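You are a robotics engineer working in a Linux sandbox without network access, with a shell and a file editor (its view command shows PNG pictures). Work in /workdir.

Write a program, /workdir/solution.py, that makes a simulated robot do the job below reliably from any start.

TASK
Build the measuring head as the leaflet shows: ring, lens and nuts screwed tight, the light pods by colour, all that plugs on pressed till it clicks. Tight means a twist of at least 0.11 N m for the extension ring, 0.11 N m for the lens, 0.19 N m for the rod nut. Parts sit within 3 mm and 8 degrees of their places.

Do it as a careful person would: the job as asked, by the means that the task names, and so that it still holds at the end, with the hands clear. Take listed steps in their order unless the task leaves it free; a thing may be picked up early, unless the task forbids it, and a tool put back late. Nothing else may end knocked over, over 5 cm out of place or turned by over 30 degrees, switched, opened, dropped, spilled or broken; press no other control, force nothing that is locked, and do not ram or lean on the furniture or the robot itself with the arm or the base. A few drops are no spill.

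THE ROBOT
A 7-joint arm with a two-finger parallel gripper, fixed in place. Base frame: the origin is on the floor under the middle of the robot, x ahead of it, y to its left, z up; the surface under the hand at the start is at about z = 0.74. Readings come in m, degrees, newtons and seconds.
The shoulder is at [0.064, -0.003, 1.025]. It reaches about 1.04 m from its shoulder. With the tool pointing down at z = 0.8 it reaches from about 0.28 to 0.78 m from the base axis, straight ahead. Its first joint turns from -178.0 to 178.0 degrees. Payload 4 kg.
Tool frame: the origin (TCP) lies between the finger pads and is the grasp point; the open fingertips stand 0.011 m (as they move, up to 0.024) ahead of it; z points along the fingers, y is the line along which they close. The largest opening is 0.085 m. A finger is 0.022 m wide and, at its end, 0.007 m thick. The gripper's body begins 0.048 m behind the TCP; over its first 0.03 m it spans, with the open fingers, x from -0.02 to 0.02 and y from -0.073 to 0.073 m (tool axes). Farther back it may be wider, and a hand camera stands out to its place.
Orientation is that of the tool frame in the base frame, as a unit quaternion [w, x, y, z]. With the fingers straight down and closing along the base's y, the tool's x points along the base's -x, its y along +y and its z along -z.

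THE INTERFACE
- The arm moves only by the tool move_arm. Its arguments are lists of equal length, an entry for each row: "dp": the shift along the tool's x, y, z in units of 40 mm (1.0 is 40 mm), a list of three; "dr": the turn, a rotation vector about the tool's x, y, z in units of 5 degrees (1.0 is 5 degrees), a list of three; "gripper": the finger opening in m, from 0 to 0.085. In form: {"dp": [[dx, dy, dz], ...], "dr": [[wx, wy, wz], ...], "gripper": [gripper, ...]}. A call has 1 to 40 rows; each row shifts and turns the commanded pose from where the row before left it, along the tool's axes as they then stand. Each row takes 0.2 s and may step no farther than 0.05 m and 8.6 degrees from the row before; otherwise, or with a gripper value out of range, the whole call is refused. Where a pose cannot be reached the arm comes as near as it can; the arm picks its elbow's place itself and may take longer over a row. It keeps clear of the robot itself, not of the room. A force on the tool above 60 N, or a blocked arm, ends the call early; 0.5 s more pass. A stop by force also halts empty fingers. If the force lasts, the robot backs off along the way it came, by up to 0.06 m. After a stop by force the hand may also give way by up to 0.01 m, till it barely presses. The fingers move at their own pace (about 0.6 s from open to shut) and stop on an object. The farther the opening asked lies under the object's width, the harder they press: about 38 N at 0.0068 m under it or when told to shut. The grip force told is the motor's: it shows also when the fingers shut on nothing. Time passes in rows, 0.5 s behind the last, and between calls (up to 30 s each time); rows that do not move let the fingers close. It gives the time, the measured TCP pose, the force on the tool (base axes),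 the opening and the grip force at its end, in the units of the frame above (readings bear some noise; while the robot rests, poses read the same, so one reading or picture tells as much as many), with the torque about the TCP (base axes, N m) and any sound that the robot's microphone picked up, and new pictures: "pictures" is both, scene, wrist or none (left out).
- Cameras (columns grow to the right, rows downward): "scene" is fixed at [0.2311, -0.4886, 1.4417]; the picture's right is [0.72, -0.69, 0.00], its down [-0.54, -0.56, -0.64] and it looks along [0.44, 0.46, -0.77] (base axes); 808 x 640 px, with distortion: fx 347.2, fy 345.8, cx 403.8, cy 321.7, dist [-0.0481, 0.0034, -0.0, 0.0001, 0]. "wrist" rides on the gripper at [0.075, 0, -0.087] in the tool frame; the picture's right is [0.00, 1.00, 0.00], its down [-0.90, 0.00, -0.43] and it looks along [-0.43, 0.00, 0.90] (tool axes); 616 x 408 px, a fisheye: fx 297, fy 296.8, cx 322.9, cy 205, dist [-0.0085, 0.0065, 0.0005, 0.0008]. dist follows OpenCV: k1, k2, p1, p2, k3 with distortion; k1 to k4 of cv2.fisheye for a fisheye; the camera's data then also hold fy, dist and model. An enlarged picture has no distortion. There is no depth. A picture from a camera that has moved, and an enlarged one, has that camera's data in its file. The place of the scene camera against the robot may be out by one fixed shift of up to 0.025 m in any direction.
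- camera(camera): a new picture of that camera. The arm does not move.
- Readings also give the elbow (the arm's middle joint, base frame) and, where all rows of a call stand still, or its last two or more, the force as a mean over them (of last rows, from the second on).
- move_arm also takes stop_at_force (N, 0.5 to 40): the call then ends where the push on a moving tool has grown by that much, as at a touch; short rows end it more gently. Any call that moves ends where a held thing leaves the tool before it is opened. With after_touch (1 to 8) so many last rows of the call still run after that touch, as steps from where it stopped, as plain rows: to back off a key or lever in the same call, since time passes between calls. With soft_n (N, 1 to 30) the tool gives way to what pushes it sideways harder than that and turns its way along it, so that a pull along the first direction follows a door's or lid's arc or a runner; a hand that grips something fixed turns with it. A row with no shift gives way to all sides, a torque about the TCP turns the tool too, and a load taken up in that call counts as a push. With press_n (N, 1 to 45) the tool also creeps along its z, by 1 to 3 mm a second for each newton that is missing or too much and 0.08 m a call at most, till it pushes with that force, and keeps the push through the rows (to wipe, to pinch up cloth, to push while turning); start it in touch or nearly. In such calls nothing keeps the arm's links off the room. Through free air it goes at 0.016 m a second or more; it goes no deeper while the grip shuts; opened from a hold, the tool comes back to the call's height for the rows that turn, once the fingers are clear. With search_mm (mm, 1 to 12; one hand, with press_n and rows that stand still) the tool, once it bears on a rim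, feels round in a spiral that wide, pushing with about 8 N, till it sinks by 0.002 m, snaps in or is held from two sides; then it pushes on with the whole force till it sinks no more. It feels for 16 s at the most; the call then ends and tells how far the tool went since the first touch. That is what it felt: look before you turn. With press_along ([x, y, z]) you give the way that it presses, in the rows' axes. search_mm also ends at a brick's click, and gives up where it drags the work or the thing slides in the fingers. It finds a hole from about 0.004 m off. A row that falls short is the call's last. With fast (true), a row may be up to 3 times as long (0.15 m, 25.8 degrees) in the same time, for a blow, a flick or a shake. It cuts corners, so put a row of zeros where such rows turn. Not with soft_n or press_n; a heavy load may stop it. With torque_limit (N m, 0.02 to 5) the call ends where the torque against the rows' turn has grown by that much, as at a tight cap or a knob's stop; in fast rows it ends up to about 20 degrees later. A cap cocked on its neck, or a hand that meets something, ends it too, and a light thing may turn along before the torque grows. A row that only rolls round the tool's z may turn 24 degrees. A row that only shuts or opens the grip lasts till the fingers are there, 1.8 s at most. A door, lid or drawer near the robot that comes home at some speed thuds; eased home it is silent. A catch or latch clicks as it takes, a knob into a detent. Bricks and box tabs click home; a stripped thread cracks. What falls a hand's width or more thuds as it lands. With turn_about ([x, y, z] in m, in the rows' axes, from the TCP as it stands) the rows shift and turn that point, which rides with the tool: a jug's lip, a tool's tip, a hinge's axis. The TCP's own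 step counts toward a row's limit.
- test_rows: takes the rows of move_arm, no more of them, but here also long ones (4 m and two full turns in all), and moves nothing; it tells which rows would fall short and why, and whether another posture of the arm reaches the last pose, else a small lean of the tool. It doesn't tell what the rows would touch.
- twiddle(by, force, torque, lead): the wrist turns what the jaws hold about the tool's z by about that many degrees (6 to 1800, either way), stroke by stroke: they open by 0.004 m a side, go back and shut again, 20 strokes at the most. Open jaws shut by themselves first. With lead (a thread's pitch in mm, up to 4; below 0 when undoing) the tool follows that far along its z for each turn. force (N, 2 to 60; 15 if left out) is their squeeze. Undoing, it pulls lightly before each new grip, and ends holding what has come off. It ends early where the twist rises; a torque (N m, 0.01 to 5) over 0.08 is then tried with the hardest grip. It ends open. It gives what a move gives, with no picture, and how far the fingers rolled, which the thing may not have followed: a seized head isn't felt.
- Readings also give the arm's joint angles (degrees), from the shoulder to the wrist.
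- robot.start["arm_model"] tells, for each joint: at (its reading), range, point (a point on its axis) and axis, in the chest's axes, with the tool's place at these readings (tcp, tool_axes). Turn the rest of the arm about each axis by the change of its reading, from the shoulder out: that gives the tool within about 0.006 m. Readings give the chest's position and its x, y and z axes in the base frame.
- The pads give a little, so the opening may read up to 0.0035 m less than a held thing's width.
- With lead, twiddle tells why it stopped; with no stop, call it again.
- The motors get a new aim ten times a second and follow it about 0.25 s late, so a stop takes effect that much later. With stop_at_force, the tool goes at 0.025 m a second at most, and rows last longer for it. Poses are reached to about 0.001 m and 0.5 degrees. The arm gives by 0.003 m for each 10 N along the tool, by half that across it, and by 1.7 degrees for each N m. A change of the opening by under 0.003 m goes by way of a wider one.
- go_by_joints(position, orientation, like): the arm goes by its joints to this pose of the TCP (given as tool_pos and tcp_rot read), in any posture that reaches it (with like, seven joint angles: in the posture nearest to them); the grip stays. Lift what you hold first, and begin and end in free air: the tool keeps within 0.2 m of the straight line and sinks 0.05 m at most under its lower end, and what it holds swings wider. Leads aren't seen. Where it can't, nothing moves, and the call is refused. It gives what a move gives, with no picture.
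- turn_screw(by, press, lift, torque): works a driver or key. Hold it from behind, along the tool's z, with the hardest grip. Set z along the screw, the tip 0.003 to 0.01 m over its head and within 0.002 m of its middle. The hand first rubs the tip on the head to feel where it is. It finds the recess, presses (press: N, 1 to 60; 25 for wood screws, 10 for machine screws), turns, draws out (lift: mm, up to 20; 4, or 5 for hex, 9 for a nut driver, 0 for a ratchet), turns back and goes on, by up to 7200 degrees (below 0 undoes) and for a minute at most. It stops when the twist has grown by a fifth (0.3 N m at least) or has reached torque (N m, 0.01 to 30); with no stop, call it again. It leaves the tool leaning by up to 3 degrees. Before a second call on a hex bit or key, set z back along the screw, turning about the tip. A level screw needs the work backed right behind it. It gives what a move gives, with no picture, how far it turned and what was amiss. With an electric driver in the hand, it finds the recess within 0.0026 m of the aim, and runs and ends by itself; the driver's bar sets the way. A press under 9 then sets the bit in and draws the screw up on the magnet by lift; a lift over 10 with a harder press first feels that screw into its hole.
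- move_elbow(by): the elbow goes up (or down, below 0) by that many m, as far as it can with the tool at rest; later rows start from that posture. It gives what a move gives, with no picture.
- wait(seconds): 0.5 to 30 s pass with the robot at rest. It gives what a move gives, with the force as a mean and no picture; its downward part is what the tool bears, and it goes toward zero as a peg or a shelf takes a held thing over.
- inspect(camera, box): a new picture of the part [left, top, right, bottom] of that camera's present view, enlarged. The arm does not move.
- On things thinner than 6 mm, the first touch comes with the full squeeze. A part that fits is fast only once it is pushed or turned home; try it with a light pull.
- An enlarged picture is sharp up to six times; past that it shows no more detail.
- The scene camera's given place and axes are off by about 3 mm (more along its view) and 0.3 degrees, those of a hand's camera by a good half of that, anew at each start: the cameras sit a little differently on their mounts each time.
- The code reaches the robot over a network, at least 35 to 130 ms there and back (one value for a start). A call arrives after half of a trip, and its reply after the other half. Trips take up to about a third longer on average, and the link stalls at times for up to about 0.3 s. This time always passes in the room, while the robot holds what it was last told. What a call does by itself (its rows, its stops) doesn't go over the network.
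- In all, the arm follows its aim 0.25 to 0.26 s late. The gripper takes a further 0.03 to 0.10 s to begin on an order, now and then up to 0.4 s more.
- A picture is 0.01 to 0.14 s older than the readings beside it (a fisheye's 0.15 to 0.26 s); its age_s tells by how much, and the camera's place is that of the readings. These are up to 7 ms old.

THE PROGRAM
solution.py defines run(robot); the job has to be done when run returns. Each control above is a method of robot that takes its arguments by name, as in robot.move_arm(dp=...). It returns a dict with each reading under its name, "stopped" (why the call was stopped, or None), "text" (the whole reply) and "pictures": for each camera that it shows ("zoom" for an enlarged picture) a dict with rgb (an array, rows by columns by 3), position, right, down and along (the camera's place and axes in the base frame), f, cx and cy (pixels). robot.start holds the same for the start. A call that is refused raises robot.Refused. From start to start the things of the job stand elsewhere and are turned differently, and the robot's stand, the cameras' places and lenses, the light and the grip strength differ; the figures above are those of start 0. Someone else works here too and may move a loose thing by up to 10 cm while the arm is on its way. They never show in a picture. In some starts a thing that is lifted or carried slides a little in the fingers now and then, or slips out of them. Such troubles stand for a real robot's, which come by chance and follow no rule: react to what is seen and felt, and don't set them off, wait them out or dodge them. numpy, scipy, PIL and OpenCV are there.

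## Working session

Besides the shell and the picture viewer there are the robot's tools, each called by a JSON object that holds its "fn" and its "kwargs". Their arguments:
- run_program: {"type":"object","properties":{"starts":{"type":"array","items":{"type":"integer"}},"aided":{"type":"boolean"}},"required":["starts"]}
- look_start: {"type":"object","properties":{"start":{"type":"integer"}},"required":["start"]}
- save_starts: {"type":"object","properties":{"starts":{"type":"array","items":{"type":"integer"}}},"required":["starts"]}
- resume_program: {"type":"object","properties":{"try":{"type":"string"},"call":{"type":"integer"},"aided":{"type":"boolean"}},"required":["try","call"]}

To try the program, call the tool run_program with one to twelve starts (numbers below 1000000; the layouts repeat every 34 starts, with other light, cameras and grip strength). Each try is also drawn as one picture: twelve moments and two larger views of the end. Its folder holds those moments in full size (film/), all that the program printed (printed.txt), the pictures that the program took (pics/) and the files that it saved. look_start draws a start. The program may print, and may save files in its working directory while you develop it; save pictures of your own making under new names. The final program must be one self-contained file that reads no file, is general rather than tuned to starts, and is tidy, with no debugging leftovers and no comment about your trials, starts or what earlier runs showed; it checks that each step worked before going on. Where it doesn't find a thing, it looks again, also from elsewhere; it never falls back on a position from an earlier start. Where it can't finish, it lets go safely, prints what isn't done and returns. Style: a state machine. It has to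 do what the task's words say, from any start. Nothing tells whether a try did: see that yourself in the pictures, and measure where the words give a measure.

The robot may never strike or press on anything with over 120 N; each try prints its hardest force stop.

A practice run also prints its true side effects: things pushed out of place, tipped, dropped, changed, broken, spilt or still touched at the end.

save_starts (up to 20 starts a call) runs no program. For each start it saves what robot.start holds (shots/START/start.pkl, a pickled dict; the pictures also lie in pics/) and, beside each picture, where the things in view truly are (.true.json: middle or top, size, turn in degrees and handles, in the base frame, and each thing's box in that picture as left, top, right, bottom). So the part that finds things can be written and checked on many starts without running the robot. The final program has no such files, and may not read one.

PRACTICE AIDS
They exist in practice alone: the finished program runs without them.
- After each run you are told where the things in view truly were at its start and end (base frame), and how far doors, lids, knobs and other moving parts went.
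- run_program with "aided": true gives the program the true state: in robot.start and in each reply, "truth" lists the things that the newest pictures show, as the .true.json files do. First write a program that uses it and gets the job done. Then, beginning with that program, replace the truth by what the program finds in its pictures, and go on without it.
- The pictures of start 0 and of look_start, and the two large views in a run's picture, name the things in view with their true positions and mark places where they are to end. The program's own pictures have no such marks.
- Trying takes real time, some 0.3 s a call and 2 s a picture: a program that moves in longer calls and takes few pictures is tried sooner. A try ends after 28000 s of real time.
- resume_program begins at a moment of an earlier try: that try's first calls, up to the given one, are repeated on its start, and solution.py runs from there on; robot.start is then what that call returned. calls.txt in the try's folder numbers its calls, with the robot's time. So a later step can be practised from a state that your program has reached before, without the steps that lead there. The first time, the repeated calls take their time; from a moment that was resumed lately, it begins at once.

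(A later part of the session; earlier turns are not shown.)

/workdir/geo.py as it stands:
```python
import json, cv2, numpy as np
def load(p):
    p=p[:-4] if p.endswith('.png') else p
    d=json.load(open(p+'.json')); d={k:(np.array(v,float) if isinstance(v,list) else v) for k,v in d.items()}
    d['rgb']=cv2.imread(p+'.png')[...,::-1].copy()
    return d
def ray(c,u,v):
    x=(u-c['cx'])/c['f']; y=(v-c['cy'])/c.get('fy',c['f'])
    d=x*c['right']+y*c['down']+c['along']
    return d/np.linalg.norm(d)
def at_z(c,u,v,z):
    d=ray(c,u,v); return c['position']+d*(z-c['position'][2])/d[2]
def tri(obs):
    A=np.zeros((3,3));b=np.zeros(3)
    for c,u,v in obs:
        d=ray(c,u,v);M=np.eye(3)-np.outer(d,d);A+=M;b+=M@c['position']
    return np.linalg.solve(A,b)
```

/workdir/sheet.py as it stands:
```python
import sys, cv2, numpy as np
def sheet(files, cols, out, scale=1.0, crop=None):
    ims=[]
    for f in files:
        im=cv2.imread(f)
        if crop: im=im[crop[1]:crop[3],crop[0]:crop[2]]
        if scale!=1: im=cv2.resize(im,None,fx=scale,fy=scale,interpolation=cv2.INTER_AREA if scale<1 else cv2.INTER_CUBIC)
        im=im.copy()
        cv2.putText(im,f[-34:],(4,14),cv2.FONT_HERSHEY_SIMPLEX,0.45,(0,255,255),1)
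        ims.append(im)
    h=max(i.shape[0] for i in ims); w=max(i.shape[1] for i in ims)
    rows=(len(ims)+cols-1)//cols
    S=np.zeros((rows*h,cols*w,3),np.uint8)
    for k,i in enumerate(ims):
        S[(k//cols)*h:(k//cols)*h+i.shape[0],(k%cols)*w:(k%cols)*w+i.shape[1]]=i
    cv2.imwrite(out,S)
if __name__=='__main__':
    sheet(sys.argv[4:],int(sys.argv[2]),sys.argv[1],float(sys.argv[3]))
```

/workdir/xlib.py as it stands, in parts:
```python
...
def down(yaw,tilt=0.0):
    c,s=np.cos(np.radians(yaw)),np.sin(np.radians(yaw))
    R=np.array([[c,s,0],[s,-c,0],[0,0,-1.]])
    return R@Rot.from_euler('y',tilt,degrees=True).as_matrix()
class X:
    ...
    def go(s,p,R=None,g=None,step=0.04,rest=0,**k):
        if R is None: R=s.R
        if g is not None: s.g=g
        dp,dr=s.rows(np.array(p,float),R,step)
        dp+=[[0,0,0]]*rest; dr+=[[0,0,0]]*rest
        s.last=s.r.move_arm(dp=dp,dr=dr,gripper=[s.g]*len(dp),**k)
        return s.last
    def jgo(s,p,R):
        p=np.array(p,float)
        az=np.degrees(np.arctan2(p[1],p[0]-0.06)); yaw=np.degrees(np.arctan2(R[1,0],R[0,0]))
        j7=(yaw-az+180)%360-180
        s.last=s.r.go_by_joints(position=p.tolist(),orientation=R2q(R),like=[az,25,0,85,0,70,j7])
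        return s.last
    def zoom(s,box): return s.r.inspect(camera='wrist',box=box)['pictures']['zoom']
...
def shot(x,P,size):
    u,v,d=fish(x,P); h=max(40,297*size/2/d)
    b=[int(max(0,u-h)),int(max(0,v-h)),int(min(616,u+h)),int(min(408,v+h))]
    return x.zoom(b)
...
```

View /workdir/v/a.png

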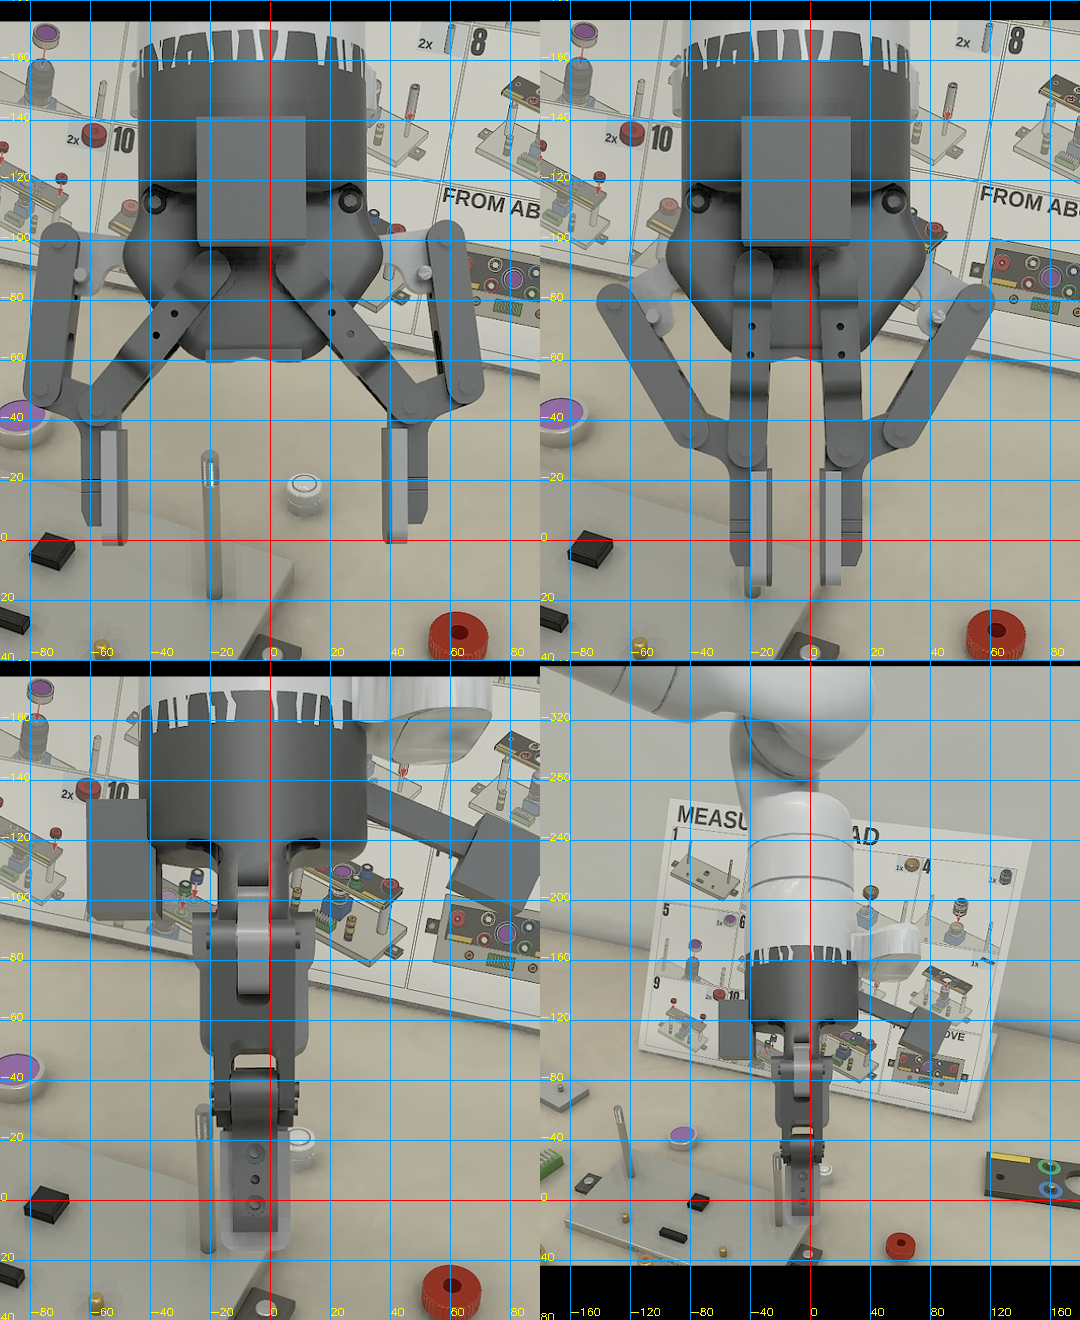

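```bash
cd /workdir
python3 - <<'E'
from geo import *
np.set_printoptions(suppress=True,precision=1)
L=lambda n:load(f'runs/006_start2/pics/{n:03d}_zoom')
off={5:(0,0),6:(524,0),10:(1048,0),11:(0,524),15:(524,524),16:(1048,524)}
def T(*o): return 1e3*tri([(L(n),(u-off[n][0])/.85,(v-off[n][1])/.85) for n,u,v in o])
print('rod+y',T((5,128,313),(10,1291,424),(15,810,701)))
print('rod-y',T((5,434,313),(10,1292,131),(15,811,966)))
print('pin+y',T((6,621,404),(11,392,967),(16,1157,614)))
print('pin-y',T((6,1030,405),(11,433,537),(16,1199,1019)))
print('hdr',T((6,829,231),(11,218,768),(16,1368,830)))
print('bar',T((6,826,400),(11,410,768),(16,1183,830)))
print('corner',T((5,131,216),(10,1251,374),(15,863,658)),T((5,420,215),(10,1235,105),(15,848,912)),T((5,394,341),(10,1404,104),(15,735,912)),T((5,154,342),(10,1367,374),(15,699,658)))
print('bolt',T((5,129,284),(15,780,636)),T((5,419,284),(10,1320,81)))
E
python3 sheet.py v/a.png 2 1 $(ls runs/006_start2/pics/*zoom.png | tail -2)
```

```text
rod+y [ 497.2 -115.1  839.1]
rod-y [ 498.  -280.8  839.4]
pin+y [ 443.2 -145.6  758.9]
pin-y [ 443.8 -250.   759.6]
hdr [ 489.5 -197.8  755.9]
bar [ 443.1 -198.   755.9]
corner [532.8 -89.6 749.9] [ 533.8 -305.7  750.5] [ 421.9 -306.8  749.9] [420.6 -89.8 749.6]
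bolt [477.4 -77.1 747.6] [ 476.7 -319.1  748.2]
```

View /workdir/v/a.png

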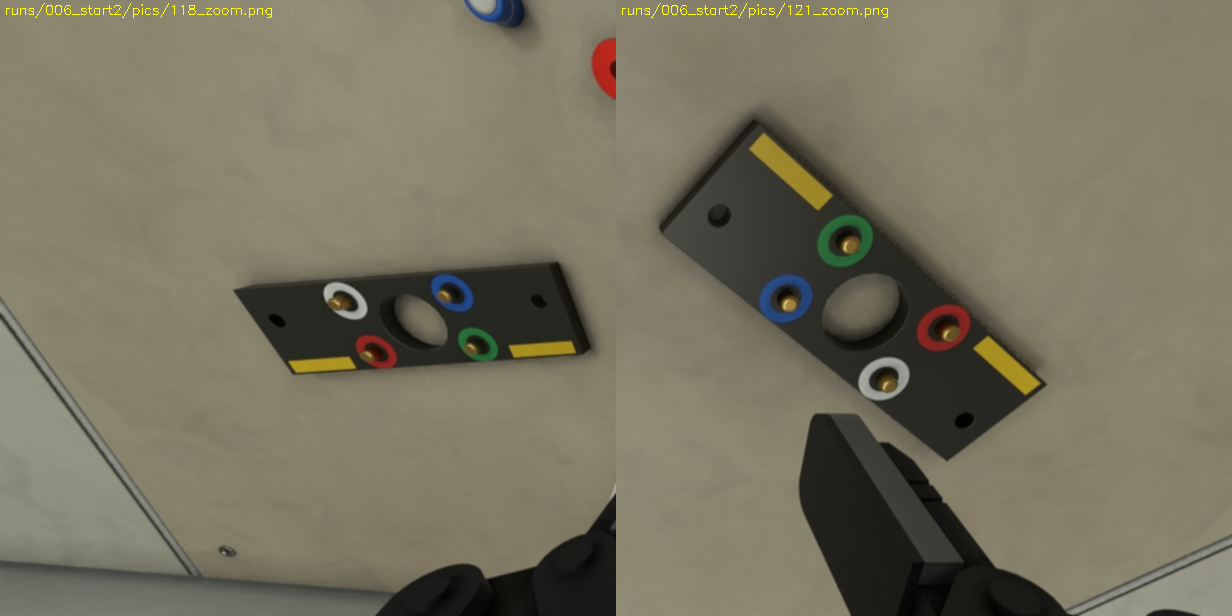

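```bash
mkdir -p /workdir/src; cd /workdir; cat > src/a_geometry.py <<'E'
"""Builds the measuring head of the leaflet.

Lengths are in mm and angles in degrees. A pose is a 4x4 matrix. A part's own frame has its origin in the middle of
its underside, with z up. All measuring is done with the hand camera, by fitting the known shapes to enlarged pictures.
"""
from dataclasses import dataclass, field

import cv2
import numpy as np
from scipy.spatial.transform import Rotation

TABLE = 740.0


# ---------------------------------------------------------------- poses

def shift(x=0.0, y=0.0, z=0.0):
    pose = np.eye(4)
    pose[:3, 3] = x, y, z
    return pose


def turn(x=0.0, y=0.0, z=0.0):
    """The turn by this rotation vector."""
    pose = np.eye(4)
    pose[:3, :3] = Rotation.from_rotvec([x, y, z], degrees=True).as_matrix()
    return pose


def nudge(step):
    return shift(*step[:3]) @ turn(*step[3:])


def inverse(pose):
    return np.linalg.inv(pose)


def apply(pose, points):
    return np.asarray(points, float) @ pose[:3, :3].T + pose[:3, 3]


def rotation_vector(pose):
    return Rotation.from_matrix(pose[:3, :3]).as_rotvec(degrees=True)


def wrap(angle, period=360.0):
    return (angle + period / 2) % period - period / 2


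def yaw_of(pose):
    return np.degrees(np.arctan2(pose[1, 0], pose[0, 0]))


def lean_of(pose):
    """The angle between a pose's z axis and the upward direction."""
    return np.degrees(np.arccos(np.clip(pose[2, 2], -1, 1)))


def standing(x, y, z, yaw=0.0):
    return shift(x, y, z) @ turn(z=yaw)


def gap(one, other):
    """The level distance between two poses."""
    return float(np.hypot(*(one[:2, 3] - other[:2, 3])))


def heading(angle):
    return np.array([np.cos(np.radians(angle)), np.sin(np.radians(angle)), 0.0])


# ---------------------------------------------------------------- shapes

@dataclass(frozen=True)
class Disc:
    """An upright cylinder. One without height is a round mark on a face."""
    r: float
    z0: float
    z1: float
    colour: str = ""
    x: float = 0.0
    y: float = 0.0

    def edges(self, eye, count):
        """Points on the rims and on the outline as seen from the eye, and the direction of the edge at each."""
        a = (np.arange(count) + 0.5) * 2 * np.pi / count
        ring = np.stack([self.x + self.r * np.cos(a), self.y + self.r * np.sin(a), 0 * a], 1)
        along = np.stack([-np.sin(a), np.cos(a), 0 * a], 1)
        points, ways = [ring + [0, 0, self.z1]], [along]
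        if self.z1 > self.z0:
            points.append(ring + [0, 0, self.z0])
            ways.append(along)
            away = np.hypot(eye[0] - self.x, eye[1] - self.y)
            rows = int(count * min(0.5, (self.z1 - self.z0) / (6 * self.r + 20)))
            for side in (-1, 1):
                b = np.arctan2(eye[1] - self.y, eye[0] - self.x) + side * np.arccos(min(1.0, self.r / away))
                z = self.z0 + (self.z1 - self.z0) * (np.arange(rows) + 0.5) / max(rows, 1)
                points.append(np.stack([0 * z + self.x + self.r * np.cos(b), 0 * z + self.y + self.r * np.sin(b), z], 1))
                ways.append(np.tile([0.0, 0.0, 1.0], (rows, 1)))
        return np.vstack(points), np.vstack(ways)

    def span(self, start, way, inset):
        """Where the lines start + t * way enter and leave the solid."""
        p, d = start[..., :2] - [self.x, self.y], way[..., :2]
        a, b = (d * d).sum(-1) + 1e-12, (p * d).sum(-1)
        square = b * b - a * ((p * p).sum(-1) - (self.r - inset) ** 2)
        root = np.sqrt(np.maximum(square, 0))
        low, high = slab(start[..., 2], way[..., 2], self.z0 + inset, self.z1 - inset)
        return np.maximum(low, (-b - root) / a), np.where(square > 0, np.minimum(high, (root - b) / a), -np.inf)

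    def skin(self, pitch):
        a = np.linspace(0, 2 * np.pi, int(2 * np.pi * self.r / pitch) + 4, endpoint=False)
        return np.array([[self.x + self.r * np.cos(b), self.y + self.r * np.sin(b), z]
                         for z in np.linspace(self.z0, self.z1, int((self.z1 - self.z0) / pitch) + 2) for b in a])


@dataclass(frozen=True)
class Block:
    """A box. One without height is a rectangular mark on a face."""
    length: float
    width: float
    z0: float
    z1: float
    colour: str = ""
    x: float = 0.0
    y: float = 0.0

    def corners(self):
        return np.array([[self.x + i * self.length / 2, self.y + j * self.width / 2, z]
                         for z in (self.z1, self.z0) for i, j in ((-1, -1), (1, -1), (1, 1), (-1, 1))])

    def edges(self, eye, count):
        corners = self.corners()
        pairs = [(k, (k + 1) % 4) for k in range(4)]
        if self.z1 > self.z0:
            pairs += [(4 + k, 4 + (k + 1) % 4) for k in range(4)] + [(k, k + 4) for k in range(4)]
        points, ways = [], []
        for i, j in pairs:
            line = corners[j] - corners[i]
            size = np.linalg.norm(line)
            rows = int(count * min(0.5, size / 80))
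            points.append(corners[i] + line * (0.06 + 0.88 * (np.arange(rows)[:, None] + 0.5) / max(rows, 1)))
            ways.append(np.tile(line / size, (rows, 1)))
        return np.vstack(points), np.vstack(ways)

    def span(self, start, way, inset):
        bounds = ((self.x - self.length / 2, self.x + self.length / 2),
                  (self.y - self.width / 2, self.y + self.width / 2), (self.z0, self.z1))
        spans = [slab(start[..., k], way[..., k], a + inset, b - inset) for k, (a, b) in enumerate(bounds)]
        return np.max([s[0] for s in spans], 0), np.min([s[1] for s in spans], 0)

    def skin(self, pitch):
        axes = [np.linspace(a, b, int((b - a) / pitch) + 2) for a, b in zip(self.corners()[4], self.corners()[2])]
        grid = np.stack(np.meshgrid(*axes, indexing="ij"), -1)
        outer = np.ones(grid.shape[:3], bool)
        outer[1:-1, 1:-1, :-1] = False
        return grid[outer]


def slab(start, way, low, high):
    way = np.where(np.abs(way) < 1e-12, 1e-12, way)
    a, b = (low - start) / way, (high - start) / way
    return np.minimum(a, b), np.maximum(a, b)


def solids(shape):
    return [s for s in shape if s.z1 > s.z0]


def hidden(points, eye, shape, inset=0.3):
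    """Which of the points the shape hides from the eye."""
    result = np.zeros(len(points), bool)
    for solid in solids(shape):
        if solid.z1 - solid.z0 > 2 * inset:
            enter, leave = solid.span(points, eye - points, inset)
            result |= (enter < leave) & (leave > 0) & (enter < 1)
    return result
E
cat > dims.py <<'E'
# joint fit of dimensions, poses and the camera mount (dev only)
import sys, glob; sys.path.insert(0,'src')
from a_geometry import *
from geo import load
from scipy.optimize import least_squares
np.set_printoptions(suppress=True,precision=2,linewidth=160)
class V:
    def __init__(s,p):
        c=load(p); s.c=c; s.T=np.eye(4); s.T[:3,:3]=Rotation.from_matrix(np.stack([c['right'],c['down'],c['along']],1)).as_matrix(); s.T[:3,3]=c['position']*1e3
        s.im=cv2.GaussianBlur(np.sqrt(c['rgb'].astype('f4')+10),(0,0),1.0)
    def proj(s,P,M):
        q=apply(inverse(s.T@M),P); return np.stack([s.c['cx']+s.c['f']*q[:,0]/q[:,2],s.c['cy']+s.c['f']*q[:,1]/q[:,2]],1)
def match(v,M,T,shape,rng):
    eye=apply(inverse(T),(v.T@M)[:3,3]); P,W=map(np.vstack,zip(*[s.edges(eye,48) for s in shape]))
    vis=~hidden(P,eye,shape)
    uv=v.proj(apply(T,P),M); t=v.proj(apply(T,P+0.1*W),M)-uv; t/=np.linalg.norm(t,axis=1)[:,None]+1e-9; n=t[:,::-1]*[1,-1]
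    k=np.arange(-rng-1,rng+1.01,0.5); g=(uv[:,None]+k[None,:,None]*n[:,None]).astype('f4')
    pr=cv2.remap(v.im,g[...,0],g[...,1],cv2.INTER_LINEAR,borderMode=cv2.BORDER_REPLICATE)
    E=np.linalg.norm(pr[:,2:]-pr[:,:-2],axis=2); kk=k[1:-1]
    j=np.argmax(E*np.exp(-0.5*(kk/rng)**2),1); i=np.arange(len(j)); ok=vis&(j>0)&(j<len(kk)-1)&(uv.min(1)>8)&(uv.max(1)<608); j=np.clip(j,1,len(kk)-2)
    a,b,c=E[i,j-1],E[i,j],E[i,j+1]; ok&=(b>0.25)&(b>=a)&(b>=c); off=kk[j]+0.25*(a-c)/np.minimum(a-2*b+c,-1e-6)
    return eye,ok,uv+n*off[:,None],n,np.minimum(b,1.0),uv,vis
def joint(items,mount,free_mount,rngs=(8,6,4,3,2.5,2.5)):
    # items: dict(views, pose(x,y,z,yaw), free(pose idx), dims dict, make)
    for rng in rngs:
        M=nudge(mount); cor=[]
        for it in items:
            sh=it['make'](**it['dims']); T=standing(*it['pose'])
            cor.append([match(v,M,T,sh,rng) for v in it['views']]); it['n']=None; it['sh']=sh
        def unpack(x):
            k=6; out=[]
            for it in items:
                p=np.array(it['pose'],float); p[it['free']]+=x[k:k+len(it['free'])]; k+=len(it['free'])
                d={a:b+x[k+i] for i,(a,b) in enumerate(it['dims'].items())}; k+=len(d); out.append((p,d))
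            return mount+x[:6]*free_mount,out
        N=6+sum(len(it['free'])+len(it['dims']) for it in items)
        def res(x):
            m,out=unpack(x); M=nudge(m); r=[m/[1.5,1.5,1.5,.2,.2,.2],x*0.3]
            for it,(p,d),cs in zip(items,out,cor):
                sh=it['make'](**d); T=standing(*p)
                for v,(eye,ok,tg,n,w,_,_) in zip(it['views'],cs):
                    P=np.vstack([s.edges(eye,48)[0] for s in sh])
                    if len(P)!=len(ok): r.append(np.zeros(ok.sum())+5); continue
                    r.append((((v.proj(apply(T,P[ok]),M)-tg[ok])*n[ok]).sum(1))*w[ok])
            return np.concatenate(r)
        s=least_squares(res,np.zeros(N),loss='cauchy',f_scale=rng/5,diff_step=None,max_nfev=8)
        mount,out=unpack(s.x)
        for it,(p,d) in zip(items,out): it['pose'],it['dims']=p,d
    return mount
def draw(it,mount):
    ims=[]
    for v in it['views']:
        _,ok,tg,n,w,uv,vis=match(v,nudge(mount),standing(*it['pose']),it['make'](**it['dims']),2.5)
        im=(255*(v.c['rgb'][...,::-1]/255.)**0.7).astype(np.uint8).copy()
        for p,o,s in zip(uv,ok,vis):
            if s: cv2.circle(im,(int(p[0]*16),int(p[1]*16)),22,(0,255,0) if o else (255,0,255),-1,cv2.LINE_AA,4)
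        ims.append(im)
    return ims
def show(it): print(it['name'],np.array(it['pose']),{a:round(float(b),2) for a,b in it['dims'].items()})
E
cat > d1.py <<'E'
from dims import *
import pickle
F=sorted(glob.glob('runs/006_start2/pics/*zoom.png')); VV=[V(f) for f in F]
def plate(L,W,cy,h,hs,hh,bl,bw,by,px,pr,ph,pt,rx,ry,rr,rh):
    return [Block(L,W,0,h,y=cy),Block(hs,hs,h,hh),Block(bl,bw,h,hh,y=by)]+[d for s in(-1,1) for d in (Disc(pr,h,ph-1,x=s*px,y=by),Disc(pt,ph,ph,x=s*px,y=by),Disc(rr,h,rh,x=s*rx,y=ry))]
P=dict(name='plate',views=VV[:6],pose=[489.5,-197.9,740,-89.7],free=[0,1,3],make=plate,dims=dict(L=216,W=112.2,cy=-12,h=10.1,hs=15.2,hh=16.1,bl=26.1,bw=6.1,by=-46,px=52,pr=3.5,ph=19.5,pt=2.3,rx=82.5,ry=8,rr=4,rh=99))
def it(name,k,pose,make,free=(0,1),**d): return dict(name=name,views=VV[k:k+2],pose=pose,free=list(free),make=make,dims=d)
I=[it('camera',6,[301,0,740,54],lambda s,h,r,H,ri:[Block(s,s,0,h),Disc(r,h,H),Disc(ri,H,H)],(0,1,3),s=36.1,h=24.1,r=15,H=30,ri=12.7),
it('ring',8,[371,-90,740,0],lambda r,z0,H,ri:[Disc(r,z0,H),Disc(ri,H,H)],r=15.5,z0=4,H=16,ri=13),
it('lens',10,[503,91,740,0],lambda r,z0,z1,rn,H,rg,zb:[Disc(r,z0,zb),Disc(r,zb,z1),Disc(rn,z1,H),Disc(rg,H,H)],r=15.5,z0=5,z1=29,rn=12.5,H=36.6,rg=10.5,zb=17),
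it('filter',12,[575,-129,740,0],lambda r,H,ri:[Disc(r,0,H),Disc(ri,H,H)],r=15.8,H=11,ri=13),
it('laser',14,[482,17,740,0],lambda r,a,b,c,H,rt,rd:[Disc(r,0,a),Disc(r,a,b),Disc(r,b,c),Disc(r,c,H-1.5),Disc(rt,H,H),Disc(rd,H,H)],r=7,a=16,b=25,c=31,H=42,rt=5.5,rd=2.4),
it('driver',16,[475,-19,740,168],lambda L,W,h,fl,ft,H,p:[Block(L,W,0,h)]+[Block(ft,fl,H,H,x=k*p) for k in range(-3,4)],(0,1,3),L=44.1,W=20.1,h=12,fl=15.5,ft=1.5,H=18,p=5),
it('nut',18,[401,-269,740,0],lambda r,H,ri:[Disc(r,0,H),Disc(ri,H,H)],r=13,H=14.6,ri=4.4),
it('pod',20,[352,-360,740,0],lambda r,h,H,ri:[Disc(r,0,h),Disc(ri,H,H)],r=9,h=12,H=14,ri=6.4),
it('podw',22,[582,-291,740,0],lambda r,h,H,ri:[Disc(r,0,h),Disc(ri,H,H)],r=9,h=12,H=14,ri=6.4),
it('tube',24,[616,175,750,0],lambda r,H,ri:[Disc(r,0,H),Disc(ri,H,H)],r=8,H=70,ri=4.8)]
m=joint([P],np.zeros(6),1); print(m); show(P)
for i in I: joint([i],m,0,(14,10,8,6,4,3,2.5)); show(i)
pickle.dump((m,[(i['name'],i['pose'],i['dims']) for i in [P]+I]),open('dims.pkl','wb'))
ims=[draw(i,m)[1] for i in I]+[draw(P,m)[k] for k in (1,2)]
cv2.imwrite('v/a.png',cv2.resize(np.vstack([np.hstack(ims[k:k+4]) for k in (0,4,8)]),None,fx=.75,fy=.75,interpolation=cv2.INTER_AREA))
E
time python3 d1.py
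```

```text
[-0.78 -0.55  0.18 -0.07 -0.16  0.08]
plate [ 489.46 -197.36  740.    -89.97] {'L': 216.78, 'W': 111.13, 'cy': -12.18, 'h': 10.84, 'hs': 15.83, 'hh': 15.86, 'bl': 25.98, 'bw': 6.67, 'by': -46.49, 'px': 52.53, 'pr': 3.44, 'ph': 19.99, 'pt': 2.86, 'rx': 82.96, 'ry': 8.22, 'rr': 3.82, 'rh': 98.51}
camera [300.67   0.76 740.    54.54] {'s': 36.19, 'h': 23.73, 'r': 15.91, 'H': 29.5, 'ri': 13.58}
ring [370.97 -89.19 740.     0.  ] {'r': 15.77, 'z0': 2.81, 'H': 16.04, 'ri': 13.49}
lens [502.87  91.14 740.     0.  ] {'r': 16.08, 'z0': 3.57, 'z1': 29.73, 'rn': 12.91, 'H': 36.46, 'rg': 10.62, 'zb': 17.53}
filter [ 575.37 -128.82  740.      0.  ] {'r': 15.84, 'H': 11.05, 'ri': 13.31}
laser [482.26  17.73 740.     0.  ] {'r': 6.54, 'a': 15.63, 'b': 24.86, 'c': 30.63, 'H': 42.0, 'rt': 5.83, 'rd': 2.05}
driver [474.72 -18.86 740.   167.99] {'L': 44.09, 'W': 20.09, 'h': 12.05, 'fl': 15.5, 'ft': 1.67, 'H': 18.06, 'p': 5.03}
nut [ 400.46 -268.38  740.      0.  ] {'r': 12.88, 'H': 14.19, 'ri': 4.34}
pod [ 351.82 -359.56  740.      0.  ] {'r': 9.07, 'h': 12.4, 'H': 14.97, 'ri': 6.43}
podw [ 581.53 -290.18  740.      0.  ] {'r': 9.04, 'h': 10.83, 'H': 14.84, 'ri': 6.35}
tube [615.45 175.66 750.     0.  ] {'r': 7.85, 'H': 68.48, 'ri': 4.96}
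real	0m9.331s
user	0m10.723s
sys	0m0.439s
```

View /workdir/v/a.png

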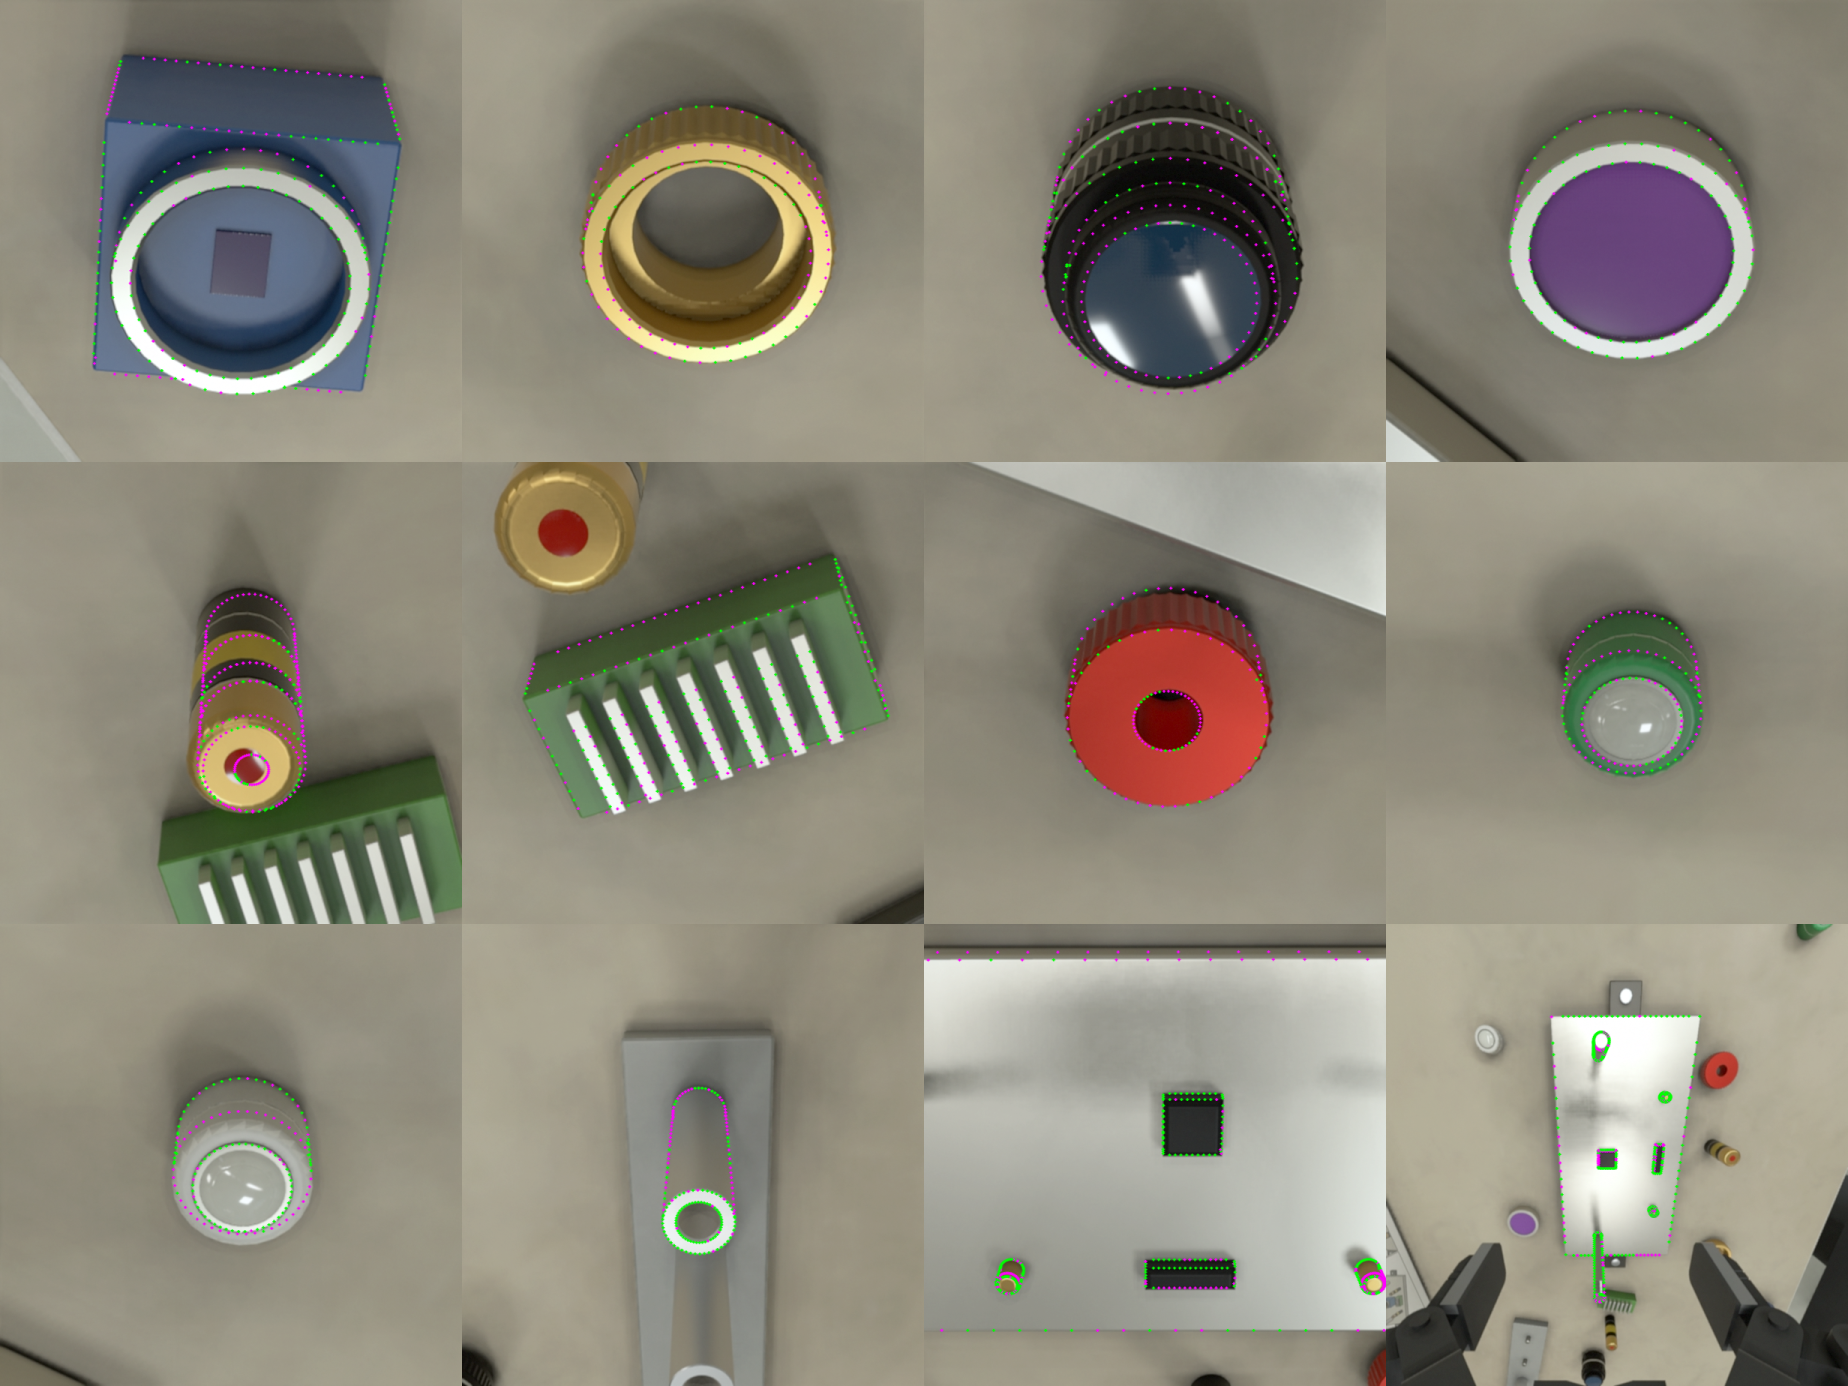

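```bash
cd /workdir; cat > x1.py <<'E'
def run(robot):
    x=X(robot)
    c=np.array([0.475,-0.197,0.76])
    x.jgo([0.49,-0.19,0.95],down(-20))
    for (dx,dy,z,yaw,tilt) in [(-.06,0,.89,0,0),(.08,0,.89,0,0),(0,.09,.98,-30,0),(0,-.09,.88,-60,0),(0,.06,.89,-90,0),(0,-.08,1.0,-100,0),(-.02,0,.88,-150,0),(0,0,.95,-20,-20),(0,-.06,.89,90,0),(0,.08,.89,90,0),(-.04,0,.90,140,0)]:
        x.go([c[0]+dx,c[1]+dy,z],down(yaw,tilt),rest=2)
        shot(x,c+[0.01,0,0.02],0.26); shot(x,c,0.13)
    x.go([0.5,-0.3,0.95],down(0))
    for p,yaw,tilt in (([0.60,-0.47,0.86],-41,0),([0.55,-0.42,0.92],-41,15),([0.64,-0.47,0.90],10,10),([0.57,-0.53,0.86],-80,5)):
        x.go(p,down(yaw,tilt),rest=2); x.show(); shot(x,[0.671,-0.535,0.75],0.2)
E
cat xlib.py x1.py > solution.py
```

```text
(no output)
```

{"fn": "run_program", "kwargs": {"starts": [2]}}

```text
start 2: the program ran to its end; ended at 51 s after 43 calls; force stops 0; side effects: none; picture: runs/010_start2/film.png
truly, at the start (base frame, m): spacer tube middle [0.616, 0.175, 0.785], turned -102.0 degrees; spacer tube middle [0.606, 0.13, 0.785], turned -102.0 degrees; light bridge middle [0.671, -0.535, 0.748], turned 102.0 degrees; camera middle [0.301, 0.0, 0.755], turned 54.0 degrees; extension ring middle [0.371, -0.09, 0.748], turned 135.0 degrees; lens middle [0.503, 0.091, 0.758], turned -9.0 degrees; filter middle [0.575, -0.129, 0.745], turned 162.0 degrees; line laser middle [0.482, 0.017, 0.761], turned 178.0 degrees; line laser middle [0.392, -0.206, 0.761], turned -52.0 degrees; light driver middle [0.475, -0.019, 0.749], turned 168.0 degrees; rod nut middle [0.401, -0.269, 0.747], turned -115.0 degrees; rod nut middle [0.519, -0.393, 0.747], turned -28.0 degrees; light pod middle [0.355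, -0.473, 0.747], turned 109.0 degrees; light pod middle [0.352, -0.36, 0.747], turned -112.0 degrees; light pod middle [0.498, -0.451, 0.747], turned 11.0 degrees; light pod middle [0.582, -0.291, 0.747], turned 28.0 degrees
truly, at the end (base frame, m): spacer tube middle [0.616, 0.175, 0.785], turned -102.0 degrees; spacer tube middle [0.606, 0.13, 0.785], turned -102.0 degrees; light bridge middle [0.671, -0.535, 0.748], turned 102.0 degrees; camera middle [0.301, 0.0, 0.755], turned 54.0 degrees; extension ring middle [0.371, -0.09, 0.748], turned 135.0 degrees; lens middle [0.503, 0.091, 0.758], turned -9.0 degrees; filter middle [0.575, -0.129, 0.745], turned 162.0 degrees; line laser middle [0.482, 0.017, 0.761], turned 178.0 degrees; line laser middle [0.392, -0.206, 0.761], turned -52.0 degrees; light driver middle [0.475, -0.019, 0.749], turned 168.0 degrees; rod nut middle [0.401, -0.269, 0.747], turned -115.0 degrees; rod nut middle [0.519, -0.393, 0.747], turned -28.0 degrees; light pod middle [0.355, -0.473, 0.747], turned 109.0 degrees; light pod middle [0.352, -0.36, 0.747], turned -112.0 degrees; light pod middle [0.498, -0.451, 0.747], turned 11.0 degrees; light pod middle [0.582, -0.291, 0.747], turned 28.0 degrees
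 t 42.3 p [0.6005, -0.47, 0.8578] rot [-40.71   0.28 179.77] F [-0.4, 0.3, -0.3] T [0.03, 0.03, 0.03] w 0.0855 0.0 j [-40.3, 74.1, 8.4, 10.8, -7.9, 95.5, 1.2] stop None
 t 44.6 p [0.5476, -0.4195, 0.9212] rot [-40.84 -14.77 179.86] F [0.5, -1.0, -0.4] T [0.02, 0.0, -0.01] w 0.0855 0.0 j [-36.8, 40.7, 7.6, 72.5, -6.5, 52.3, 4.4] stop None
 t 47.4 p [0.6418, -0.471, 0.8996] rot [  9.81 -10.24 179.81] F [-0.2, 0.5, 0.4] T [-0.03, 0.02, 0.01] w 0.0855 0.1 j [-42.4, 75.0, -3.7, 2.3, -4.3, 96.3, 50.8] stop None
 t 50.8 p [0.5696, -0.5296, 0.8604] rot [ -80.01   -4.64 -180.  ] F [-0.1, 0.0, -0.1] T [0.01, 0.0, 0.01] w 0.0855 0.1 j [-44.0, 71.8, 9.6, 15.6, -6.6, 88.8, -33.4] stop None
```

```bash
cd /workdir; python3 - <<'E'
import re
s=open('dims.py').read()
s=s.replace("return np.stack([s.c['cx']+s.c['f']*q[:,0]/q[:,2],s.c['cy']+s.c['f']*q[:,1]/q[:,2]],1)","f=s.c['f']*(1+INTR[0]); return np.stack([s.c['cx']+INTR[1]+f*q[:,0]/q[:,2],s.c['cy']+INTR[2]+f*q[:,1]/q[:,2]],1)")
s=s.replace("class V:","INTR=np.zeros(3)\nclass V:")
s=s.replace("m,out=unpack(x); M=nudge(m);","m,out=unpack(x); M=nudge(m); INTR[:]=m[6:]*[.01,1,1];").replace("M=nudge(mount); cor","INTR[:]=mount[6:]*[.01,1,1]; M=nudge(mount[:6]); cor").replace("M=nudge(m);","M=nudge(m[:6]);").replace("nudge(mount),","nudge(mount[:6]),")
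s=s.replace("k=6; out","k=9; out").replace("x[:6]*free_mount","x[:9]*free_mount").replace("N=6+","N=9+").replace("m/[1.5,1.5,1.5,.2,.2,.2]","m/[1.5,1.5,1.5,.2,.2,.2,1,1,1]").replace("b>0.25","b>0.12")
open('dims.py','w').write(s)
s=open('d1.py').read()
s=s.replace("def plate","V2=[V(f) for f in sorted(glob.glob('runs/010_start2/pics/*zoom.png'))]\ndef plate").replace("views=VV[:6]","views=VV[:6]+V2[:22]")
s=s[:s.index('m=joint')]
open('d1.py','w').write(s)
E
cat > d2.py <<'E'
from d1 import *
m=joint([P],np.zeros(9),np.array([1,1,1,1,1,1,0,0,0])); print(m); show(P)
m2=joint([P],m,np.ones(9),(3,2.5,2.5)); print(m2); show(P)
P['free']=[0,1,2,3]
m3=joint([P],m2,np.ones(9),(3,2.5,2.5)); print(m3); show(P)
for v in P['views']:
    _,ok,tg,n,w,uv,vis=match(v,nudge(m3[:6]),standing(*P['pose']),P['make'](**P['dims']),2.5)
    r=((tg-uv)*n).sum(1)[ok]; s=np.linalg.lstsq(n[ok],r,rcond=None)[0]; print(int(v.c['f']),ok.sum(),vis.sum(),s,round(r.std(),2),end=' | ')
pickle.dump((m,m2,m3),open('dims.pkl','wb'))
E
time python3 d2.py
```

```text
[-0.38 -0.02  1.01  0.03 -0.26  0.08  0.    0.    0.  ]
plate [ 489.61 -197.36  740.    -89.98] {'L': 215.95, 'W': 111.41, 'cy': -12.03, 'h': 11.12, 'hs': 15.6, 'hh': 16.12, 'bl': 26.06, 'bw': 6.55, 'by': -46.22, 'px': 52.27, 'pr': 3.35, 'ph': 19.9, 'pt': 2.88, 'rx': 82.32, 'ry': 8.12, 'rr': 3.67, 'rh': 98.92}
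[-0.38 -0.02  1.01  0.03 -0.26  0.08  0.   -0.   -0.  ]
plate [ 489.61 -197.36  740.    -89.98] {'L': 215.95, 'W': 111.41, 'cy': -12.03, 'h': 11.12, 'hs': 15.6, 'hh': 16.12, 'bl': 26.06, 'bw': 6.55, 'by': -46.22, 'px': 52.27, 'pr': 3.35, 'ph': 19.9, 'pt': 2.88, 'rx': 82.32, 'ry': 8.12, 'rr': 3.67, 'rh': 98.92}
[-0.86  0.14  0.53 -0.06 -0.17  0.1   0.04 -0.2  -0.19]
plate [ 489.55 -197.3   741.15  -89.98] {'L': 214.75, 'W': 110.34, 'cy': -12.04, 'h': 11.66, 'hs': 15.63, 'hh': 16.67, 'bl': 25.78, 'bw': 6.62, 'by': -46.05, 'px': 52.06, 'pr': 3.4, 'ph': 20.71, 'pt': 3.08, 'rx': 82.06, 'ry': 8.09, 'rr': 3.76, 'rh': 98.64}
366 570 797 [-0.05  0.05] 0.6 | 1224 255 797 [-0.4   0.28] 0.62 | 352 569 764 [-0.19  0.06] 0.62 | 1156 251 764 [0.01 0.71] 0.64 | 353 538 737 [-0.13  0.06] 0.54 | 1164 289 733 [-0.28  0.43] 0.55 | 312 569 779 [-0.12 -0.28] 0.59 | 811 287 779 [-0.07 -0.4 ] 0.65 | 431 440 806 [-0.25  0.22] 0.55 | 1169 255 806 [-0.41  0.3 ] 0.8 | 486 601 798 [0.09 0.  ] 0.53 | 1163 323 798 [ 0.05 -0.18] 0.5 | 381 492 802 [-0.14  0.23] 0.62 | 1070 271 802 [-0.02  0.91] 0.81 | 318 566 762 [ 0.15 -0.35] 0.62 | 806 230 762 [ 0.38 -1.14] 0.91 | 729 589 802 [ 0.05 -0.22] 0.5 | 1665 267 802 [-0.02 -1.02] 0.73 | 352 576 796 [-0.11 -0.02] 0.53 | 1000 339 796 [-0.03 -0.06] 0.49 | 419 535 796 [0.18 0.41] 0.62 | 982 230 796 [0.42 0.89] 0.91 | 318 583 761 [0.14 0.08] 0.55 | 820 294 761 [0.27 0.18] 0.49 | 435 570 800 [0.11 0.08] 0.5 | 1148 375 800 [0.14 0.08] 0.59 | 411 575 796 [ 0.02 -0.25] 0.55 | 1113 321 796 [ 0.1  -0.43] 0.64 | 
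real	0m47.040s
user	0m51.718s
sys	0m0.461s
```

```bash
cd /workdir; cat > d3.py <<'E'
from d1 import *
m=pickle.load(open('dims.pkl','rb'))[2]; M=nudge(m[:6]); T=standing(489.55,-197.3,740,-89.98)
VA=P['views']
def crop(v,p,mm,sh):
    c=v.proj(apply(T,[p]),M)[0]; d=np.linalg.norm(apply(T,p)-v.T[:3,3]); s=300/(mm*v.c['f']/d)
    A=np.array([[s,0,150-s*c[0]],[0,s,150-s*c[1]]]); im=cv2.warpAffine(v.c['rgb'][...,::-1],A,(300,300),flags=cv2.INTER_CUBIC)
    im=(255*(im/255.)**0.55).astype(np.uint8)
    eye=apply(inverse(T),(v.T@M)[:3,3]); Q=np.vstack([k.edges(eye,40 if isinstance(k,Block) and k.length>100 else 24)[0] for k in sh]); Q=Q[~hidden(Q,eye,sh)]
    for q in v.proj(apply(T,Q),M)@A[:,:2].T+A[:,2]: cv2.circle(im,(int(q[0]*16),int(q[1]*16)),16,(255,0,255),-1,cv2.LINE_AA,4)
    return im
sh=plate(216,112,-12,12,16,18,26,7,-46,52,3.5,22,2.5,82,8,4,100)
rows=[[crop(VA[k],p,mm,sh) for k in ks] for p,mm,ks in (([0,0,15],30,(1,3,7,9,19)),([0,-46,15],34,(1,3,7,9,19)),([52,-46,17],20,(1,3,7,9,19)),([0,-68,8],30,(1,7,9,19,27)))]
cv2.imwrite('v/a.png',np.vstack([np.hstack(r) for r in rows]))
E
python3 d3.py; python3 - <<'E'
import json
print([(s,t['name'],t['foot_top_z'],t['tilt']) for s in range(34) for c in ('scene','wrist') for t in json.load(open(f'/workdir/shots/{s}/pics/000_{c}.true.json'))['things'] if t['foot_top_z'][0] not in (0.74,0.75)])
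E
```

```text
[(1, 'line laser', [0.752, 0.794], 0), (1, 'line laser', [0.752, 0.794], 0), (5, 'line laser', [0.751, 0.767], 90), (5, 'line laser', [0.751, 0.767], 90), (8, 'line laser', [0.752, 0.794], 0), (8, 'line laser', [0.752, 0.794], 0), (10, 'line laser', [0.752, 0.794], 0), (10, 'line laser', [0.752, 0.794], 0), (18, 'line laser', [0.752, 0.794], 0), (18, 'line laser', [0.752, 0.794], 0), (20, 'line laser', [0.752, 0.794], 0), (20, 'line laser', [0.752, 0.794], 0), (21, 'line laser', [0.739, 0.755], 90), (21, 'line laser', [0.739, 0.755], 90), (23, 'line laser', [0.752, 0.794], 0), (23, 'line laser', [0.752, 0.794], 0), (24, 'line laser', [0.737, 0.757], 90), (24, 'line laser', [0.752, 0.794], 0), (24, 'line laser', [0.737, 0.757], 90), (24, 'line laser', [0.752, 0.794], 0), (26, 'line laser', [0.752, 0.794], 0), (26, 'line laser', [0.752, 0.794], 0), (29, 'rod nut', [0.739, 0.757], 6), (29, 'rod nut', [0.739, 0.757], 6), (31, 'line laser', [0.752, 0.794], 0), (31, 'line laser', [0.752, 0.794], 0), (33, 'line laser', [0.752, 0.794], 0), (33, 'line laser', [0.752, 0.794], 0)]
```

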